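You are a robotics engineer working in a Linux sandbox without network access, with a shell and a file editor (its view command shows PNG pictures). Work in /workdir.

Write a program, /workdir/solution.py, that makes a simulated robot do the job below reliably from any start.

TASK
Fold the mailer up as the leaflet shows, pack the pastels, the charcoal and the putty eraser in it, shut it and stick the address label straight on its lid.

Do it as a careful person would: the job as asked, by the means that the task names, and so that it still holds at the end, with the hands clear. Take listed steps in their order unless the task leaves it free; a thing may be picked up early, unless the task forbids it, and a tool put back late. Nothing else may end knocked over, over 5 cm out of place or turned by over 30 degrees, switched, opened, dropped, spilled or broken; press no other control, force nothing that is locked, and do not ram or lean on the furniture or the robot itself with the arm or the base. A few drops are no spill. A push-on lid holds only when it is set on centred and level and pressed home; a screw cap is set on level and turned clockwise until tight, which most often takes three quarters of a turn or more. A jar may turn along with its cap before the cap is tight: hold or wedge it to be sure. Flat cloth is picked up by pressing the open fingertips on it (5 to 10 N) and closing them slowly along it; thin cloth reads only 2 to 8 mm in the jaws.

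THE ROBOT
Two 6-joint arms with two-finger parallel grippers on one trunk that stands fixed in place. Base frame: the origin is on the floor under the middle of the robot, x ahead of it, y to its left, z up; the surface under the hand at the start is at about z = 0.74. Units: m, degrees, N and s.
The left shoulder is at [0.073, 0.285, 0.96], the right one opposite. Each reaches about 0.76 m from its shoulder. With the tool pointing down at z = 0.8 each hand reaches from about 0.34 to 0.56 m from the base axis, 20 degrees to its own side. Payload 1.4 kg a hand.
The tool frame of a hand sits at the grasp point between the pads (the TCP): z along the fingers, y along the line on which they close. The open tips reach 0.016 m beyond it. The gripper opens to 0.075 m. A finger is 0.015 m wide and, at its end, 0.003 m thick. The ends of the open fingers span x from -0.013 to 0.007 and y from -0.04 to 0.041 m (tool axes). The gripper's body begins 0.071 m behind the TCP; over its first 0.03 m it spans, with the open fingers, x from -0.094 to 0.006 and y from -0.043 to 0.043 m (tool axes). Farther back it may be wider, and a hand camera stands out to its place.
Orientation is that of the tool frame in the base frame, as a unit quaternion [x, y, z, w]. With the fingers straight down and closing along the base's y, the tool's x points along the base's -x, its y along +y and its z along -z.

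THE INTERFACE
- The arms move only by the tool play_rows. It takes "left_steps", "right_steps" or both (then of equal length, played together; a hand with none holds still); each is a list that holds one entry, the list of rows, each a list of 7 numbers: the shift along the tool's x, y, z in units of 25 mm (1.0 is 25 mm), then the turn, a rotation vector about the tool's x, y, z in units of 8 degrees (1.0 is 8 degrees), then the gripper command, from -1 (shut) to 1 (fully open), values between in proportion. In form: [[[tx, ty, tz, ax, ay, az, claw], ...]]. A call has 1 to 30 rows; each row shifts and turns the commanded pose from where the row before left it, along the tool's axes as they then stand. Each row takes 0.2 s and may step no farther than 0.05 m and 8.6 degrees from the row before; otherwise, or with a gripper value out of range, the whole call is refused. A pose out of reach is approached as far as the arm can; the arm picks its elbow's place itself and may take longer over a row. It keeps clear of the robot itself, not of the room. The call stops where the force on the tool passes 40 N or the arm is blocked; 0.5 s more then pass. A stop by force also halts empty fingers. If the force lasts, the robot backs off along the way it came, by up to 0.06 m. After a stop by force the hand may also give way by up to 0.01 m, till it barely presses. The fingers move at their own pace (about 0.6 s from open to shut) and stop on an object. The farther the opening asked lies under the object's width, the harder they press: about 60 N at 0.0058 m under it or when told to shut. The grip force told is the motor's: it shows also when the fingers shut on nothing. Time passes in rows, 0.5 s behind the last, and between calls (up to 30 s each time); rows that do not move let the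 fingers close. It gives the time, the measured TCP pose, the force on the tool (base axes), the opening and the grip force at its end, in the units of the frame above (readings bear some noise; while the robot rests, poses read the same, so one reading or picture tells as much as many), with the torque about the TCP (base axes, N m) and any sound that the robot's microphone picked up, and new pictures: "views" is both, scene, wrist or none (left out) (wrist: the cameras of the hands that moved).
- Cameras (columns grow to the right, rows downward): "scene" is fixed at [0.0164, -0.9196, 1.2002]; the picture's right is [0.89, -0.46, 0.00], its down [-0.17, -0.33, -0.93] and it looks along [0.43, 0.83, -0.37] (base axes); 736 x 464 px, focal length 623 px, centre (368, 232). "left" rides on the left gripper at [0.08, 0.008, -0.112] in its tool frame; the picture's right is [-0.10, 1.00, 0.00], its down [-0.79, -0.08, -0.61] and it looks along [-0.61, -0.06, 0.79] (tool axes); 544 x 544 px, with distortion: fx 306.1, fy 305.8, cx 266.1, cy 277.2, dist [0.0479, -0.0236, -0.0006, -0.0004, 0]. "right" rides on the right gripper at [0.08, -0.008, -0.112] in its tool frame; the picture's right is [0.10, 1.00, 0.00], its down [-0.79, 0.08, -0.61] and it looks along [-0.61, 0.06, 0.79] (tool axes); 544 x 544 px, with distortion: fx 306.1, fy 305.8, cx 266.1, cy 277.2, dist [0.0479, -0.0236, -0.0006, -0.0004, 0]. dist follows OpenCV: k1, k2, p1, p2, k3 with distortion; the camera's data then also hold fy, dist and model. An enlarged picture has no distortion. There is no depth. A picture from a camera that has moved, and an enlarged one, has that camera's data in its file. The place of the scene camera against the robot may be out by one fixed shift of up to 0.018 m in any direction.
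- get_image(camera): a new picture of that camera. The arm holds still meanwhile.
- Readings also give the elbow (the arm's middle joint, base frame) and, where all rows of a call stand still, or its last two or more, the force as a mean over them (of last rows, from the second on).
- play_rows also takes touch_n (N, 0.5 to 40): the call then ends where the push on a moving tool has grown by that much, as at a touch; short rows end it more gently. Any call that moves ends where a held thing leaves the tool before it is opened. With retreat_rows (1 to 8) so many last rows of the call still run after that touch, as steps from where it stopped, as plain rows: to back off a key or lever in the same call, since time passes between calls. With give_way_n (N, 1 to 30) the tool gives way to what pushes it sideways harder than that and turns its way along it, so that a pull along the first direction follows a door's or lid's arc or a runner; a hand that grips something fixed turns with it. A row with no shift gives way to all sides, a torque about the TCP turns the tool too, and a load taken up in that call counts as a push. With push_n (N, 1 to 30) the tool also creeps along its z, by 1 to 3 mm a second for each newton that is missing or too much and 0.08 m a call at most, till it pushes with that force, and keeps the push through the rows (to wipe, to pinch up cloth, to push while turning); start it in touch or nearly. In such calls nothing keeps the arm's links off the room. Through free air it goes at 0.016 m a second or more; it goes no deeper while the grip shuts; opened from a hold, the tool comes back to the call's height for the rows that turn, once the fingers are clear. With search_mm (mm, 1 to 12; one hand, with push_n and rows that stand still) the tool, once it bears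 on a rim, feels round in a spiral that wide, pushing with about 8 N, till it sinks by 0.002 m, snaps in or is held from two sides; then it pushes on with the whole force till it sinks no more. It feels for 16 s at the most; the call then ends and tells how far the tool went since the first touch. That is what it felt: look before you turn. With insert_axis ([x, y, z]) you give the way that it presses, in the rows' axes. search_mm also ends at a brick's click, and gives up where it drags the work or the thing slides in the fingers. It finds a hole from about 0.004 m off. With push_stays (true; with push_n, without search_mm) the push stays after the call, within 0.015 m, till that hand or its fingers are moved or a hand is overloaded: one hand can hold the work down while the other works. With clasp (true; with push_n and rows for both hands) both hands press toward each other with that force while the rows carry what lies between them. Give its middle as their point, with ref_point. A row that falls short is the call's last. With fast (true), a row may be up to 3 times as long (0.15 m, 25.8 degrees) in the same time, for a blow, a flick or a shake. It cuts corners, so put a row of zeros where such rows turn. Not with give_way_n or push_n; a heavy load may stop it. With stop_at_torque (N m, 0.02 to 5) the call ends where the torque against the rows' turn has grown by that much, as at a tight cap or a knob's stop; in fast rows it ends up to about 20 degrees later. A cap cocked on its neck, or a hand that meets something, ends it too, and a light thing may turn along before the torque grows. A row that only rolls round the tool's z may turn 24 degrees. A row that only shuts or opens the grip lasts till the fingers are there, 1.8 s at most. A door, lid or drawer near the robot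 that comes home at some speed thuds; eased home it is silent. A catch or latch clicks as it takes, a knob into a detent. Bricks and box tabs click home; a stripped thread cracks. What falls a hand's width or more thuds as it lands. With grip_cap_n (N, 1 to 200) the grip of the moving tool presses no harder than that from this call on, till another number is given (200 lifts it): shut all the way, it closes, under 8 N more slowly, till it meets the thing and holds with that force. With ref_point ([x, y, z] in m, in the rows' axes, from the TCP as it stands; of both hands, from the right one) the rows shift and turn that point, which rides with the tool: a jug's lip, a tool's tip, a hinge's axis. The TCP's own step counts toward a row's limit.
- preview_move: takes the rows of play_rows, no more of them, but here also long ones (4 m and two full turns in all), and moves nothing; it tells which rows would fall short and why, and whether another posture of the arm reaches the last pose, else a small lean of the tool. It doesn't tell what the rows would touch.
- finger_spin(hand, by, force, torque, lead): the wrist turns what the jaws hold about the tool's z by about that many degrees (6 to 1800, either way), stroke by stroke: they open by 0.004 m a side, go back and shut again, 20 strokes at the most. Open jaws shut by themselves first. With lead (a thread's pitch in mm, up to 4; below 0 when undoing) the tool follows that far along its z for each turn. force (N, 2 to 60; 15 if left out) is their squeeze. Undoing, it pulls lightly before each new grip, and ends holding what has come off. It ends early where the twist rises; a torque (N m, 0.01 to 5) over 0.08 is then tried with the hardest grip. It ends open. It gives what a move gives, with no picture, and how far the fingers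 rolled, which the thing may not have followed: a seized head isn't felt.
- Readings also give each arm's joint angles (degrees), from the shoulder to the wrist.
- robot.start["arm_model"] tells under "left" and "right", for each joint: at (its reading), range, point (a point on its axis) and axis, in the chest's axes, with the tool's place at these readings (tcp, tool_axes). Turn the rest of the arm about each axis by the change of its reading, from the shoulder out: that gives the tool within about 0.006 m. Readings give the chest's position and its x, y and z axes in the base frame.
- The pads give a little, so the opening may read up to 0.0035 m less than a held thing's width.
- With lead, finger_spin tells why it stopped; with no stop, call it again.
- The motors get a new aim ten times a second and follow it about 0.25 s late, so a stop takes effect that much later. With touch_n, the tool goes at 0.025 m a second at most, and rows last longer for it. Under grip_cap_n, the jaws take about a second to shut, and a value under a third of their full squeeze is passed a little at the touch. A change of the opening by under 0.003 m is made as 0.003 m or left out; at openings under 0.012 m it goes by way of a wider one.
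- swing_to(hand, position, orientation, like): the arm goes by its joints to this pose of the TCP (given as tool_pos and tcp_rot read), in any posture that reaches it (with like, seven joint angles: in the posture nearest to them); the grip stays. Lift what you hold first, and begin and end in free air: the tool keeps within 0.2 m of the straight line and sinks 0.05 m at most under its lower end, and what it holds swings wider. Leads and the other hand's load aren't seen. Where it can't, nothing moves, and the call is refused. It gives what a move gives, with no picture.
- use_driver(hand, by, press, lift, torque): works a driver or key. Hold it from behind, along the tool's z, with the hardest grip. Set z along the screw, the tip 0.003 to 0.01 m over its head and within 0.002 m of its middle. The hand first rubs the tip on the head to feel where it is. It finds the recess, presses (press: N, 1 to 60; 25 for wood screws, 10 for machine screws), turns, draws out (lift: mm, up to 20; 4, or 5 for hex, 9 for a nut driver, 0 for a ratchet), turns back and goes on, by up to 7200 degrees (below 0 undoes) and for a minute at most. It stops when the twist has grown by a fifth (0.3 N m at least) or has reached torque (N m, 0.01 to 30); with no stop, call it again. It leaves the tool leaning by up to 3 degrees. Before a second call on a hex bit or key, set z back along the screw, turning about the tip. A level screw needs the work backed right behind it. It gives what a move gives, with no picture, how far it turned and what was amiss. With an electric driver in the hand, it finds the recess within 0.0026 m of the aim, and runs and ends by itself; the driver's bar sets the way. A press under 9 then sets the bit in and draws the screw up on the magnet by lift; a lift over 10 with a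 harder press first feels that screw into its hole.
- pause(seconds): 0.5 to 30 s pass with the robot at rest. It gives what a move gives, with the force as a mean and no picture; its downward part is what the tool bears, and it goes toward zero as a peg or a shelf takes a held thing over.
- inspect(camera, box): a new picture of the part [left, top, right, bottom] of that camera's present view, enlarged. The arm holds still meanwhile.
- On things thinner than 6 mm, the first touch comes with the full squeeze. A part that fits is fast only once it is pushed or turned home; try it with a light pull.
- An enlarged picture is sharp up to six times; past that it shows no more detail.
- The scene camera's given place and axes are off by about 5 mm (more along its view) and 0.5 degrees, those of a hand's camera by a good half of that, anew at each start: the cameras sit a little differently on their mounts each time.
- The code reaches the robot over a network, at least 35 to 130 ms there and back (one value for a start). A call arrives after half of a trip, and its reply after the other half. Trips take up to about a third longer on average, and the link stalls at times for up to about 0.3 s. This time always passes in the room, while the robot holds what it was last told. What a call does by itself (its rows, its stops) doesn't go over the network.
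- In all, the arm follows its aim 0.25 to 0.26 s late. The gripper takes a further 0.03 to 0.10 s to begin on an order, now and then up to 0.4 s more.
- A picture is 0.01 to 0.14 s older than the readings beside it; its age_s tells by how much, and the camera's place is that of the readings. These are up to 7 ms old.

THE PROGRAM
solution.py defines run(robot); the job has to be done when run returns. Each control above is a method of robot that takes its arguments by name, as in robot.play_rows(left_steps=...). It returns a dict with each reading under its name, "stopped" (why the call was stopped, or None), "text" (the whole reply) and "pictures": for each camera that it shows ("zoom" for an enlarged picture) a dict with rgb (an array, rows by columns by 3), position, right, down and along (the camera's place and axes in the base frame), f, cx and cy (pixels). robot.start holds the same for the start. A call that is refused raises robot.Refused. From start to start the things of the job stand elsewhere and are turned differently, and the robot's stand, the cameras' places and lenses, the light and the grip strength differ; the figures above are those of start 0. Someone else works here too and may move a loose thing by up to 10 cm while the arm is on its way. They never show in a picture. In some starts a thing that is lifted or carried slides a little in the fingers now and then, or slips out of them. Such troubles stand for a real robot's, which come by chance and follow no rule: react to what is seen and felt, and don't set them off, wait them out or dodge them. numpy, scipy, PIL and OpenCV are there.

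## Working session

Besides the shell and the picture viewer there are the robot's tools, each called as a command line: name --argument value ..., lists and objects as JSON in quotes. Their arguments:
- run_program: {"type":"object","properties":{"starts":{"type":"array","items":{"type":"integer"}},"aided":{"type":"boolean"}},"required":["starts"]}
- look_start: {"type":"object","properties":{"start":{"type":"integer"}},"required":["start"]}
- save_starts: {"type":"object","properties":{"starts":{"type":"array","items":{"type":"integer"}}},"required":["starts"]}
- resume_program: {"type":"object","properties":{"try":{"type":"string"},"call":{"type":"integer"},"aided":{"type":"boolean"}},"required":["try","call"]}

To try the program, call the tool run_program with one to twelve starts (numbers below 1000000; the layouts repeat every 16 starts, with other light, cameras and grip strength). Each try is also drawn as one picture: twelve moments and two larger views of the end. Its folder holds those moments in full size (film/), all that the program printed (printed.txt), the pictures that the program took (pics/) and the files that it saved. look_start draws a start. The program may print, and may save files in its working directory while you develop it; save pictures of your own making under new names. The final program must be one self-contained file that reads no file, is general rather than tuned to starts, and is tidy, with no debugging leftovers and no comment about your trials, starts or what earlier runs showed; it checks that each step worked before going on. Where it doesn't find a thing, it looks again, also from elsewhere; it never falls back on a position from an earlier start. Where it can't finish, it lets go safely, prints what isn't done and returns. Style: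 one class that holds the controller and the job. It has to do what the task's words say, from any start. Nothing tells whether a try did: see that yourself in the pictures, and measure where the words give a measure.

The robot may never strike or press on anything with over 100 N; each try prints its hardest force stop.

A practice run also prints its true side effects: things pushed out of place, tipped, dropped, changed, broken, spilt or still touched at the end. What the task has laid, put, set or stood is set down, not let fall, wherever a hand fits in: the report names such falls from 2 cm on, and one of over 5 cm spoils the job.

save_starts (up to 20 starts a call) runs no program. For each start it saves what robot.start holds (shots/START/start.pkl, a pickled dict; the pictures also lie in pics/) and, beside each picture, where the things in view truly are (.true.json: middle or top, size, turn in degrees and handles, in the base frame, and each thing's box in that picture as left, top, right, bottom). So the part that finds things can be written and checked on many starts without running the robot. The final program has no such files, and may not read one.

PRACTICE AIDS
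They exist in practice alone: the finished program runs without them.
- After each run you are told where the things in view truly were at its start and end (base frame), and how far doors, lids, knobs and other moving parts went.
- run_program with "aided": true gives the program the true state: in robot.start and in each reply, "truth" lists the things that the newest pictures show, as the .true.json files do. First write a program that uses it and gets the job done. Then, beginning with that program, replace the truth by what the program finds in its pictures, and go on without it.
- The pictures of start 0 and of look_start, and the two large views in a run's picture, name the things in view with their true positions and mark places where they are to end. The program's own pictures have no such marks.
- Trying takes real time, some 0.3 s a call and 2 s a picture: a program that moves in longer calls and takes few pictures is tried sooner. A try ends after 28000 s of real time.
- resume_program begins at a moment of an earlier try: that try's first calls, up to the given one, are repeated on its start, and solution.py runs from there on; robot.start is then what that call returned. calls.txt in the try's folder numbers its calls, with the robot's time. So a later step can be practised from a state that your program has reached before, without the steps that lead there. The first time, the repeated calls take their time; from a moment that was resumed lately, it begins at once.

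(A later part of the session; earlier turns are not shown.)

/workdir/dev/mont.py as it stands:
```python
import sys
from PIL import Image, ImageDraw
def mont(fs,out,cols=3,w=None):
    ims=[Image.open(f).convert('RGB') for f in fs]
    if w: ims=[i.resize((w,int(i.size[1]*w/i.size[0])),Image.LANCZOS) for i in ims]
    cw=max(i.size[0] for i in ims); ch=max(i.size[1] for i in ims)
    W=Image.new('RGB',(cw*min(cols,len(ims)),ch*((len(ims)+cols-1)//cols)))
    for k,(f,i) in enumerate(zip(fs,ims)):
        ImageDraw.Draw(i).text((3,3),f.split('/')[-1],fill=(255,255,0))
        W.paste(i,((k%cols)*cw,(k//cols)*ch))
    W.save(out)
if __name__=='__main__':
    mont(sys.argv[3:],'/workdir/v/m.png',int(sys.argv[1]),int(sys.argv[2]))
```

```bash
cd /workdir && for d in $(ls -d runs/* | tail -3); do echo $d; tr '\n' ' ' < $d/log.txt | tr -s ' '; echo; done
```

```text
runs/020_start1
left 0 fit 0.97 left 1 fit 1.00 left 2 fit 1.00 left 3 fit 1.00 left 4 fit 0.97 right 0 fit 0.82 right 1 fit 0.00 right 2 fit 0.92 right 3 fit 1.00 right 4 fit 1.00 prior [-1.2 -0.7 -0.5 1.2 -0.8 0.5 1.1 -1. -1.3 1.2 0.1 -1.1 1.7 -1.2 0.4 0.7 -0.2 1.4 1.2 -0.7 -0.6 -0.7 0.6 -0.6 1.1 0.3 0.3 -1.2 -0.1 -0.7 -0.8 -2.8 0.4 0.3 0. 1.1] res [1.836 1.869 1.629 0.824 2.049 1.293 0.914 0.968 3.407] [0.395 0.117 0.74 ] -87.0993746844463 [ 0.401 0.117 -87.878] CK cal call 26 t 67.0 
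runs/020_start13
left 0 fit 0.98 left 1 fit 0.00 left 2 fit 0.95 left 3 fit 1.00 left 4 fit 1.00 right 0 fit 0.90 right 1 fit 1.00 right 2 fit 0.96 right 3 fit 1.00 right 4 fit 1.00 prior [ 1.2 -1.1 -0.7 -1. 0.7 -1.6 0.5 0.1 0.4 -0.6 -0.7 -0.1 0.8 0.3 -0.4 0.5 0.4 0.9 -0.2 -1.4 -0.8 0.4 0.7 1. 0.9 -0.9 -1.4 0.6 0.7 -1.1 -0.6 0.8 -0.1 0.3 0.1 1.9] res [0.998 1.33 1.032 1.605 1.644 1.188 1.14 1.218 1.888] [0.379 0.023 0.74 ] -99.56442042957697 [ 0.376 0.023 -98.997] CK cal call 26 t 66.6 
runs/020_start7
left 0 fit 0.92 left 1 fit 0.00 left 2 fit 1.00 left 3 fit 1.00 left 4 fit 1.00 right 0 fit 0.87 right 1 fit 1.00 right 2 fit 0.94 right 3 fit 1.00 right 4 fit 1.00 prior [ 0.7 -0.4 -1.1 -0.8 -0.5 -0.2 0.5 0.1 0.5 -0.8 -0.4 -0.9 1.4 -1.5 -0.3 0.8 -0.2 0.7 -1. -0.6 -0.8 0.8 0.3 -1.2 1.5 -0.5 -1.3 0.8 0.4 -1.4 -1.3 -2.3 -0.4 0.3 0.2 1.6] res [1.24 1.368 0.651 1.475 1.402 1.211 1.379 0.986 3.197] [ 0.453 -0.071 0.74 ] -58.22148864184406 [ 0.454 -0.063 -57.168] CK cal call 26 t 66.2 
```

```bash
cd /workdir && ls -la . dev && cat mk.sh z.sh last.sh
```

```text
.:
total 84
drwxr-xr-x  9 agent agent  4096 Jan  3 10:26 .
drwxr-xr-x 22 root  root   4096 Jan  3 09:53 ..
drwxr-xr-x  2 agent agent  4096 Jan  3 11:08 __pycache__
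drwxr-xr-x  2 agent agent  4096 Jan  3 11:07 dev
-rwxr-xr-x  1 agent agent    44 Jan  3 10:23 last.sh
-rwxr-xr-x  1 agent agent    97 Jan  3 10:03 mk.sh
drwxr-xr-x  2 agent agent  4096 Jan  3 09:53 pics
drwxr-xr-x 25 agent agent  4096 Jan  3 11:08 runs
drwxr-xr-x 18 agent agent  4096 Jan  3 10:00 shots
-rw-r--r--  1 agent agent 31772 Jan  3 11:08 solution.py
drwxr-xr-x  3 agent agent  4096 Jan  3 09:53 start0
drwxr-xr-x  2 agent agent  4096 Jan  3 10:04 v
-rwxr-xr-x  1 agent agent   161 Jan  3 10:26 z.sh

dev:
total 1980
drwxr-xr-x 2 agent agent    4096 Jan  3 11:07 .
drwxr-xr-x 9 agent agent    4096 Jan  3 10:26 ..
-rw-r--r-- 1 agent agent 1912086 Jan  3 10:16 cal1.pkl
-rw-r--r-- 1 agent agent    1366 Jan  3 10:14 cal1.py
-rw-r--r-- 1 agent agent    2371 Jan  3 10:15 cal2.py
-rw-r--r-- 1 agent agent    1166 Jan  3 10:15 cal3.py
-rw-r--r-- 1 agent agent    2890 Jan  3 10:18 cal4.py
-rw-r--r-- 1 agent agent    2375 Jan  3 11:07 caldes.py
-rw-r--r-- 1 agent agent    9345 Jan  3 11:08 ctl.py
-rw-r--r-- 1 agent agent    3717 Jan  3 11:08 dbg.py
-rw-r--r-- 1 agent agent     172 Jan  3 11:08 e.py
-rw-r--r-- 1 agent agent   18538 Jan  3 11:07 geo.py
-rw-r--r-- 1 agent agent    1431 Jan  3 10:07 geo1.py
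-rw-r--r-- 1 agent agent     272 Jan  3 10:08 geo2.npy
-rw-r--r-- 1 agent agent    3065 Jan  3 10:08 geo2.py
-rw-r--r-- 1 agent agent    1103 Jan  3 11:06 hv.py
-rw-r--r-- 1 agent agent    3352 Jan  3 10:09 lib0.py
-rw-r--r-- 1 agent agent     632 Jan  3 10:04 mont.py
-rw-r--r-- 1 agent agent     512 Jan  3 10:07 poses.npy
-rw-r--r-- 1 agent agent    4915 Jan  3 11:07 sim.py
-rw-r--r-- 1 agent agent    8003 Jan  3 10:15 vis0.py
#!/bin/bash
cd /workdir; cat "$@" > solution.py; python3 -m py_compile solution.py && echo built
#!/bin/bash
cd /workdir; D=$(./last.sh); echo $D; cat $D/log.txt; F=$(ls $D/pics/*zoom.png 2>/dev/null); [ -n "$F" ] && python3 dev/mont.py ${1:-2} ${2:-600} $F
#!/bin/bash
ls -d /workdir/runs/* | tail -1
```

```bash
cd /workdir && cat dev/geo.py
```

```text
from types import SimpleNamespace

import cv2
import numpy as np
from scipy.spatial.transform import Rotation

HANDS = ("left", "right")
OTHER = {"left": "right", "right": "left"}
SIDE = {"left": -1, "right": 1}
TABLE = 0.74
CARD = 0.003
TIP = 0.016
MM = 0.001


# ---------------------------------------------------------------- geometry

def turn(axis, degrees):
    return cv2.Rodrigues(np.array(axis, float) * np.radians(degrees))[0]


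def rx(degrees):
    return turn((1, 0, 0), degrees)


def ry(degrees):
    return turn((0, 1, 0), degrees)


def rz(degrees):
    return turn((0, 0, 1), degrees)


def pose(p=(0, 0, 0), R=np.eye(3)):
    T = np.eye(4)
    T[:3, :3], T[:3, 3] = R, p
    return T


def inv(T):
    return pose(-T[:3, :3].T @ T[:3, 3], T[:3, :3].T)


def apply(T, points):
    return np.asarray(points, float) @ T[:3, :3].T + T[:3, 3]


def twist(v):
    return pose(v[:3], cv2.Rodrigues(np.array(v[3:6], float))[0])


def untwist(T):
    return np.r_[T[:3, 3], Rotation.from_matrix(T[:3, :3]).as_rotvec()]


def unit(v):
    v = np.asarray(v, float)
    return v / (np.linalg.norm(v, axis=-1, keepdims=True) + 1e-12)


def flat_pose(x, y, yaw, z=TABLE):
    return pose((x, y, z), rz(yaw))


def yaw_of(T):
    return np.degrees(np.arctan2(T[1, 0], T[0, 0]))


def down(camera):
    """Tool orientation with the fingers straight down and the camera's side toward that azimuth."""
    return rz(camera) @ np.diag([1.0, -1.0, -1.0])


def aim(along, camera):
    z = unit(along)
    x = unit(np.asarray(camera, float) - z * (z @ camera))
    return np.column_stack([x, np.cross(z, x), z])


def hand_at(point, R, local=(0, 0, TIP)):
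    """Tool pose that puts the tool's point `local` on `point`."""
    return pose(np.asarray(point, float) - R @ np.asarray(local, float), R)


def blend(A, B, u):
    w = Rotation.from_matrix(A[:3, :3].T @ B[:3, :3]).as_rotvec()
    return pose(A[:3, 3] + u * (B[:3, 3] - A[:3, 3]), A[:3, :3] @ cv2.Rodrigues(w * u)[0])


def shifted(T, by):
    return pose(T[:3, 3] + by, T[:3, :3])


def inside(polygon, points):
    a, b = polygon, np.roll(polygon, -1, 0)
    x, y = points[:, :1], points[:, 1:2]
    crossing = (b[:, 0] - a[:, 0]) * (y - a[:, 1]) / (b[:, 1] - a[:, 1] + 1e-12) + a[:, 0]
    return (((a[:, 1] > y) != (b[:, 1] > y)) & (x < crossing)).sum(1) % 2 == 1


def outline(polygon, step):
    """Points along an anticlockwise polygon, with their outward normals."""
    points, normals = [], []
    for a, b in zip(polygon, np.roll(polygon, -1, 0)):
        length, along = np.linalg.norm(b - a), unit(b - a)
        n = int(round((length - 2 * MM) / step))
        for i in range(n):
            points.append(a + along * (MM + (length - 2 * MM) * (i + 0.5) / n))
            normals.append((along[1], -along[0]))
    return np.array(points), np.array(normals)


# ---------------------------------------------------------------- the mailer
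# Its frame lies on the table under the middle of its floor: y toward the lid,
# x to the right as seen from the front wall. A crease angle is 0 when flat.

def build_panels():
    def mirrored(half):
        return half + [(-x, y) for x, y in half[::-1]]

    ear = [(95, 61.5), (145.5, 61.5), (149.1, 65), (149.1, 111.6), (123.5, 125.6), (95, 127.3)]
    wing = [(87.1, 131.5), (97, 133.5), (107, 137.3), (117, 143.8), (127, 152.6), (137.8, 165.2),
            (148.2, 180.2), (148.2, 215.7), (87.1, 237)]
    inner = [(176, -56), (244, -53.2), (244, -42), (245, -41), (245, -21), (244, -20)]
    parts = {
        "base": (None, (0, 0), (1, 0), mirrored([(98.3, -59), (98.3, 59)])),
        "front": ("base", (0, -59), (-1, 0),
                  mirrored([(0, -118), (8, -121.3), (11.2, -129.3), (95, -129.3), (95, -59)])[:-1]),
        "back": ("base", (0, 59), (1, 0), mirrored([(95, 59), (95, 129), (87.3, 129), (87.3, 130.1)])),
        "lid": ("back", (0, 130.1), (1, 0), mirrored([(87.3, 130.1), (87.3, 244.3)])),
        "tuck": ("lid", (0, 244.3), (1, 0),
                 mirrored([(82.2, 244.3), (82.1, 287), (79.6, 297.2), (73.2, 304.4), (66, 307.7), (58, 308.4)])),
    }
    for side, tag in ((1, "R"), (-1, "L")):
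        for name, parent, x, shape in (
                ("fear", "front", 95, [(x, -y) for x, y in ear]),
                ("bear", "back", 95, ear),
                ("outer", "base", 98.3, [(98.3, -60.2), (169.3, -60.2), (169.3, 60.2), (98.3, 60.2)]),
                ("top", "outer" + tag, 169.3, [(169.3, -56.2), (176, -56), (176, 56), (169.3, 56.2)]),
                ("inner", "top" + tag, 176, inner + [(x, -y) for x, y in inner[::-1]]),
                ("wing", "lid", 87.1, wing)):
            parts[name + tag] = (parent, (side * x, 0), (0, -side), [(side * u, v) for u, v in shape])
    panels = {}
    for name, (parent, pivot, axis, shape) in parts.items():
        shape = np.array(shape, float) * MM
        if cv2.contourArea(shape.astype("f4"), oriented=True) < 0:
            shape = shape[::-1]
        panels[name] = SimpleNamespace(parent=parent, shape=shape, axis=np.array([*axis, 0.0]),
                                       pivot=np.array([pivot[0] * MM, pivot[1] * MM, CARD / 2]))
    return panels


PANELS = build_panels()
SLOTS = [np.array([(sx * x, sy * y) for x, y in ((89, 18.7), (93.6, 18.7), (93.6, 42.9), (89, 42.9))][::-sx * sy]) * MM
         for sx in (1, -1) for sy in (1, -1)]


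def panel_poses(angles):
    poses = {"base": np.eye(4)}
    for name, panel in PANELS.items():
        if panel.parent:
            R = turn(panel.axis, angles.get(name, 0.0))
            poses[name] = poses[panel.parent] @ pose(panel.pivot - R @ panel.pivot, R)
    return poses


def blank_edges():
    """Points on the rim of the flat blank and of its slots, with tangents and outward directions."""
    points, normals = [], []
    for panel in PANELS.values():
        p, n = outline(panel.shape, 5 * MM)
        free = ~np.any([inside(other.shape, p + n * d * MM) for other in PANELS.values() for d in (0.5, 5)], 0)
        points.append(p[free])
        normals.append(n[free])
    for slot in SLOTS:
        p, n = outline(slot, 2.5 * MM)
        points.append(p)
        normals.append(n)
    p, n = np.vstack(points), np.vstack(normals)
    zero = np.zeros(len(p))
    return np.c_[p, zero + CARD], np.c_[-n[:, 1], n[:, 0], zero], np.c_[n, zero]


BLANK = blank_edges()


# ---------------------------------------------------------------- the hand

MOUNTS = {hand: pose((0.0795, 0.0072 * s, -0.1125), Rotation.from_matrix(np.transpose(
    [(-0.098 * s, 0.995, 0), (-0.787, -0.0775 * s, -0.612), (-0.609, -0.06 * s, 0.791)])).as_matrix())
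    for hand, s in (("left", 1), ("right", -1))}
FINGER_HULLS = [np.array(hull) * MM for hull in (
    [(7, 0, 16), (7, 2, 16), (-7.5, 0, 16), (7, 6, -13), (-35, 0, -25), (7, 0, -30)],
    [(7, 6, -13), (7, 0, -13), (-35, 0, -25), (7, 26, -62), (7, 27, -82), (7, 0, -82), (-92, 0, -62), (-92, 25, -72)])]
PALM_HULL = np.array([(x, y, z) for x in (7, -70) for y in (-47, 47) for z in (-74, -125)]) * MM


def hand_hulls(gap):
    return [(hull + (0, gap / 2, 0)) * (1, s, 1) for hull in FINGER_HULLS for s in (1, -1)] + [PALM_HULL]


def finger_edges(gap):
    """Points on the fingers' outline as the hand's camera sees it, with tangents and outward directions."""
    runs = [((7, 2.15, 8), (7, 4.95, -8), (0, 1, 0), 6), ((7, 8.15, -20), (7, 20.6, -50), (0, 1, 0), 6),
            ((4.3, 0.9, 15.5), (4.3, 1.1, 15.5), (0, 0, 1), 3)]
    if gap > 0.05:
        runs.append(((-12.9, 0, 8), (-35.2, 0, -25), (-1, 0, 0), 6))
    rows = [np.array([(a + u * np.subtract(b, a)) * MM + (0, gap / 2, 0), unit(np.subtract(b, a)), out]) * (1, s, 1)
            for s in (1, -1) for a, b, out, n in runs for u in np.linspace(0, 1, n)]
    return tuple(np.transpose(rows, (1, 0, 2)))


# ---------------------------------------------------------------- pictures

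def make_view(picture):
    """A picture without distortion and colour cast, with the channels that the finders use."""
    K = np.array([[picture["f"], 0, picture["cx"]], [0, picture.get("fy", picture["f"]), picture["cy"]], [0, 0, 1.0]])
    rgb = np.array(picture["rgb"])
    valid = np.full(rgb.shape[:2], 255, "u1")
    if "dist" in picture:
        rgb, valid = (cv2.undistort(im, K, np.array(picture["dist"], float)) for im in (rgb, valid))
    valid = cv2.erode((valid > 250).astype("u1"), np.ones((5, 5), "u1"), borderValue=0)
    soft = cv2.GaussianBlur(rgb.astype("f4"), (0, 0), 1.5).reshape(-1, 3)
    pale = soft[(np.ptp(soft, axis=1) < 0.3 * soft.max(1)) & (soft.max(1) > 25)]
    pale = pale[pale[:, 1] >= np.median(pale[:, 1])] if len(pale) > 100 else np.ones((1, 3))
    colour = (rgb / np.median(pale / pale[:, 1:2], 0)).astype("f4")
    chroma = colour[..., 1:].mean(2) - colour[..., 0]
    teal = cv2.GaussianBlur(chroma, (0, 0), 1) / (cv2.GaussianBlur(colour[..., 1], (0, 0), 1) + 12)
    axes = Rotation.from_matrix(np.column_stack([picture[k] for k in ("right", "down", "along")]))
    return SimpleNamespace(K=K, colour=colour, chroma=chroma, teal=teal, grey=colour.mean(2), valid=valid,
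                           T=pose(picture["position"], axes.as_matrix()))


def project(view, points):
    return points[:, :2] / np.maximum(points[:, 2:], 1e-3) * view.K[[0, 1], [0, 1]] + view.K[:2, 2]


def sample(image, pixels):
    pixels = np.asarray(pixels, "f4")
    if not len(pixels):
        return np.zeros(pixels.shape[:-1] + image.shape[2:], "f4")
    u, v = (pixels[..., i].reshape(len(pixels), -1) for i in (0, 1))
    return cv2.remap(image.astype("f4"), u, v, cv2.INTER_LINEAR).reshape(pixels.shape[:-1] + image.shape[2:])


def hide(view, hulls, margin):
    """Marks what these convex bodies (camera frame) cover as not to be used."""
    mask = np.zeros_like(view.valid)
    for hull in hulls:
        hull = hull[hull[:, 2] > 0.015]
        if len(hull) > 2:
            cv2.fillConvexPoly(mask, cv2.convexHull(project(view, hull).astype("i4")), 1)
    view.valid = view.valid & (1 - cv2.dilate(mask, np.ones((2 * margin + 1,) * 2, "u1")))


def edge_pixels(view, T, edges):
    """Pixels of 3-D edge points (T: their frame in the camera's) and the outward normals there."""
    points, tangents, outward = edges
    pixels = project(view, apply(T, points))
    along = project(view, apply(T, points + MM * tangents)) - pixels
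    normals = unit(np.c_[along[:, 1], -along[:, 0]])
    side = ((project(view, apply(T, points + MM * outward)) - pixels) * normals).sum(1)
    return pixels, normals * np.where(side < 0, -1, 1)[:, None]


def find_steps(image, pixels, normals, reach, sign):
    """Offset along each normal to the best rise (sign 1), fall (-1) or either (0), and its strength."""
    k = np.arange(-reach - 2, reach + 2.01, 0.5)
    line = pixels[:, None] + k[None, :, None] * normals[:, None]
    across = np.c_[-normals[:, 1], normals[:, 0]][:, None]
    profile = sum(sample(image, line + o * across) for o in (-1.2, 0, 1.2)) / 3
    kernel = np.array([[-1, -2, -2.5, -1.7, 0, 1.7, 2.5, 2, 1]], "f4") / 7.2
    slope, k = cv2.filter2D(profile, -1, kernel)[:, 3:-3], k[3:-3]
    slope = slope * sign if sign else np.abs(slope)
    mid = slope[:, 1:-1]
    score = np.where((mid >= slope[:, :-2]) & (mid >= slope[:, 2:]), mid * np.exp(-0.5 * (k[1:-1] / reach) ** 2), 0)
    i, rows = score.argmax(1) + 1, np.arange(len(pixels))
    a, b, c = slope[rows, i - 1], slope[rows, i], slope[rows, i + 1]
    return k[i] + np.clip(0.25 * (a - c) / (a - 2 * b + c - 1e-9), -0.25, 0.25), np.where(score.max(1) > 0, b, 0)


def solve(residual, x, prior, spread, scale, sigma=None, rounds=3):
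    """Robust least squares with a Gaussian prior; returns the values, their information and the residuals."""
    for _ in range(rounds):
        r = residual(x)
        J = np.column_stack([(residual(x + d) - r) / 1e-3 for d in np.diag(spread * 1e-3)])
        w = 1 / (1 + (r / scale) ** 2) ** 2 / (sigma or 0.6 * scale) ** 2
        H = J.T @ (J * w[:, None]) + np.eye(len(x))
        x = x - spread * np.linalg.solve(H, J.T @ (w * r) + (x - prior) / spread)
    return x, H / np.outer(spread, spread), residual(x)


def table_map(view, z, xs, ys):
    """Pixels of a grid of places at height z."""
    gx, gy = np.meshgrid(xs, ys)
    points = apply(inv(view.T), np.stack([gx, gy, np.full_like(gx, z)], -1).reshape(-1, 3))
    pixels = project(view, points)
    pixels[points[:, 2] < 0.02] = -9
    return pixels.reshape(*gx.shape, 2)


def find_blank(view):
    """Rough place of the flat blank, and the share of it that the picture confirms."""
    cell = 4 * MM
    xs, ys = np.arange(-0.2, 1.0, cell), np.arange(-0.65, 0.7, cell)
    pixels = table_map(view, TABLE + CARD, xs, ys)
    votes = (np.where(sample(view.teal, pixels) > 0.25, 1, -1) * (sample(view.valid, pixels) > 0.9)).astype("f4")
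    found = []
    for yaw in range(-165, -14, 3):
        stencil = np.zeros((170, 170), "u1")
        for panel in PANELS.values():
            corners = panel.shape @ rz(yaw)[:2, :2].T / cell + 85
            cv2.fillPoly(stencil, [np.round(corners * 16).astype("i4")], 1, shift=4)
        _, best, _, (i, j) = cv2.minMaxLoc(cv2.matchTemplate(votes, stencil.astype("f4"), cv2.TM_CCORR))
        found.append((best / stencil.sum(), xs[i + 85], ys[j + 85], yaw))
    share, x, y, yaw = max(found)
    return flat_pose(x, y, yaw), share


def fit_blank(view, mailer):
    """The flat blank's pose in the camera's frame, its information, and the share of its rim that fits."""
    T0, x = inv(view.T) @ mailer, np.zeros(6)
    spread = np.array([0.02] * 3 + [0.06] * 3)
    for reach in (25, 18, 12, 8, 5, 3, 2, 2):
        T = twist(x) @ T0
        pixels, normals = edge_pixels(view, T, BLANK)
        shown = (apply(T, BLANK[0])[:, 2] > 0.03) & (sample(view.valid, pixels) > 0.99)
        offset, strength = find_steps(view.chroma, pixels, normals, reach, -1)
        goal = pixels + (offset[:, None] + 0.3) * normals
        use = shown & (strength > 5) & (sample(view.valid, goal) > 0.99) & (sample(view.teal, goal - 3 * normals) > 0.2)
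        if use.sum() < 60:
            return T, None, 0.0
        x, H, r = solve(lambda x: ((project(view, apply(twist(x) @ T0, BLANK[0][use])) - goal[use]) * normals[use]).sum(1),
                        x, np.zeros(6), spread, reach * (0.4 if reach > 4 else 0.3))
    return twist(x) @ T0, H, (np.abs(r) < 1).sum() / shown.sum()


def fit_mount(hand, views):
    """Where the camera sits on the hand, from the outline of the fingers in its pictures."""
    x, spread = np.zeros(6), np.array([1.6 * MM, 1.6 * MM, 3 * MM, 0.004, 0.004, 0.004])
    for reach in (10, 6, 3, 2):
        marks = []
        for view in views:
            edges = finger_edges(view.gap)
            pixels, normals = edge_pixels(view, inv(MOUNTS[hand] @ twist(x)), edges)
            offset, strength = find_steps(view.grey, pixels, normals, reach, 1)
            use = strength > 6
            marks.append((edges[0][use], (pixels + offset[:, None] * normals)[use], normals[use]))
        points, goal, normals = (np.vstack(part) for part in zip(*marks))
        x = solve(lambda x: ((project(views[0], apply(inv(MOUNTS[hand] @ twist(x)), points)) - goal) * normals).sum(1),
                  x, np.zeros(6), spread, reach * 0.4)[0]
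    return MOUNTS[hand] @ twist(x)


# ---------------------------------------------------------------- the arms

JOINTS = [0, 1, 3, 4, 5, 6]
# An arm's errors: joint offsets, sag per N m of weight (joints 2 to 4), shift and tilt of its foot, shift of its hand.
ERROR_MEAN = np.r_[np.zeros(6), 0, 0.3, 0.38, np.zeros(9)]
ERROR_SPREAD = np.r_[0.8, 0.8, 1.5, 2.5, 2.5, 2.5, 0.04, 0.08, 0.2, [4 * MM] * 3, [0.005] * 3, [0.7 * MM] * 3]
PLAY = np.array([0.11, 0.05, 0, 0, 0.05, 0.05])
STIFFNESS = np.array([250, 300, 300, 18, 13, 11])


def make_chain(model, chest):
    axes = unit(np.array(model["axis"])[JOINTS])
    cross = [np.cross(np.eye(3), a) for a in axes]
    return SimpleNamespace(at=np.array(model["at"])[JOINTS], limits=np.array(model["range"])[JOINTS], axes=axes,
                           points=np.array(model["point"])[JOINTS] + chest, cross=[(K, K @ K) for K in cross],
                           tool=pose(model["tcp"] + chest, Rotation.from_matrix(np.transpose(model["tool_axes"])).as_matrix()))


def forward(chain, q):
    """The tool's pose, and a point on each joint's axis with that axis."""
    R, t, points, axes = np.eye(3), np.zeros(3), [], []
    for angle, point, axis, (K, KK) in zip(np.radians(q - chain.at), chain.points, chain.axes, chain.cross):
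        points.append(R @ point + t)
        axes.append(R @ axis)
        R = R + R @ (np.sin(angle) * K + (1 - np.cos(angle)) * KK)
        t = points[-1] - R @ point
    return pose(t, R) @ chain.tool, np.array(points), np.array(axes)


def true_forward(chain, errors, q):
    T, P, A = forward(chain, q)
    masses = np.array([0.9, 0.46, 0.4, 0.7, 1.3])
    places = np.array([(P[2] + P[3]) / 2, (P[3] + P[4]) / 2, P[5], apply(T, (-0.04, 0, -0.1)), (P[1] + P[2]) / 2])
    bent = q + errors[:6]
    for j, part in ((1, slice(0, 5)), (2, slice(0, 4)), (3, slice(1, 4))):
        arm = masses[part] @ (places[part] - P[j])
        bent[j] -= errors[5 + j] * 9.81 * (A[j, 0] * arm[1] - A[j, 1] * arm[0])
    foot = pose(chain.points[0])
    return foot @ twist(errors[9:15]) @ inv(foot) @ forward(chain, bent)[0] @ pose(errors[15:18])


def any_inverse(chain, errors, goal):
    """As `inverse`, from postures that point the arm at the goal."""
    reach = goal[:3, 3] - 0.2 * goal[:3, 2] - chain.points[0]
    swing = chain.axes[0, 2] * np.degrees(np.arctan2(reach[1], reach[0]))
    for roll in (0, -90, 90):
        q, margin = inverse(chain, errors, goal, (swing, 20, 95, 60, 90, roll))
        if margin > 0:
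            break
    return q, margin


def inverse(chain, errors, goal, q):
    """Joint readings that bring the hand to `goal`, and how many degrees they stay within the joints' ends."""
    q = np.array(q, float)
    for _ in range(25):
        T = true_forward(chain, errors, q)
        miss = np.r_[goal[:3, 3] - T[:3, 3], 0.2 * cv2.Rodrigues(goal[:3, :3] @ T[:3, :3].T)[0].ravel()]
        if np.linalg.norm(miss) < 5e-5:
            return q, min((q - chain.limits[:, 0]).min(), (chain.limits[:, 1] - q).min())
        T, P, A = forward(chain, q)
        J = np.vstack([np.cross(A, T[:3, 3] - P).T, 0.2 * A.T])
        step = np.degrees(np.linalg.solve(J.T @ J + 1e-5 * np.eye(6), J.T @ miss))
        q += step * min(1, 25 / np.abs(step).max())
        q[2] = max(q[2], 1)
    return q, -99
```

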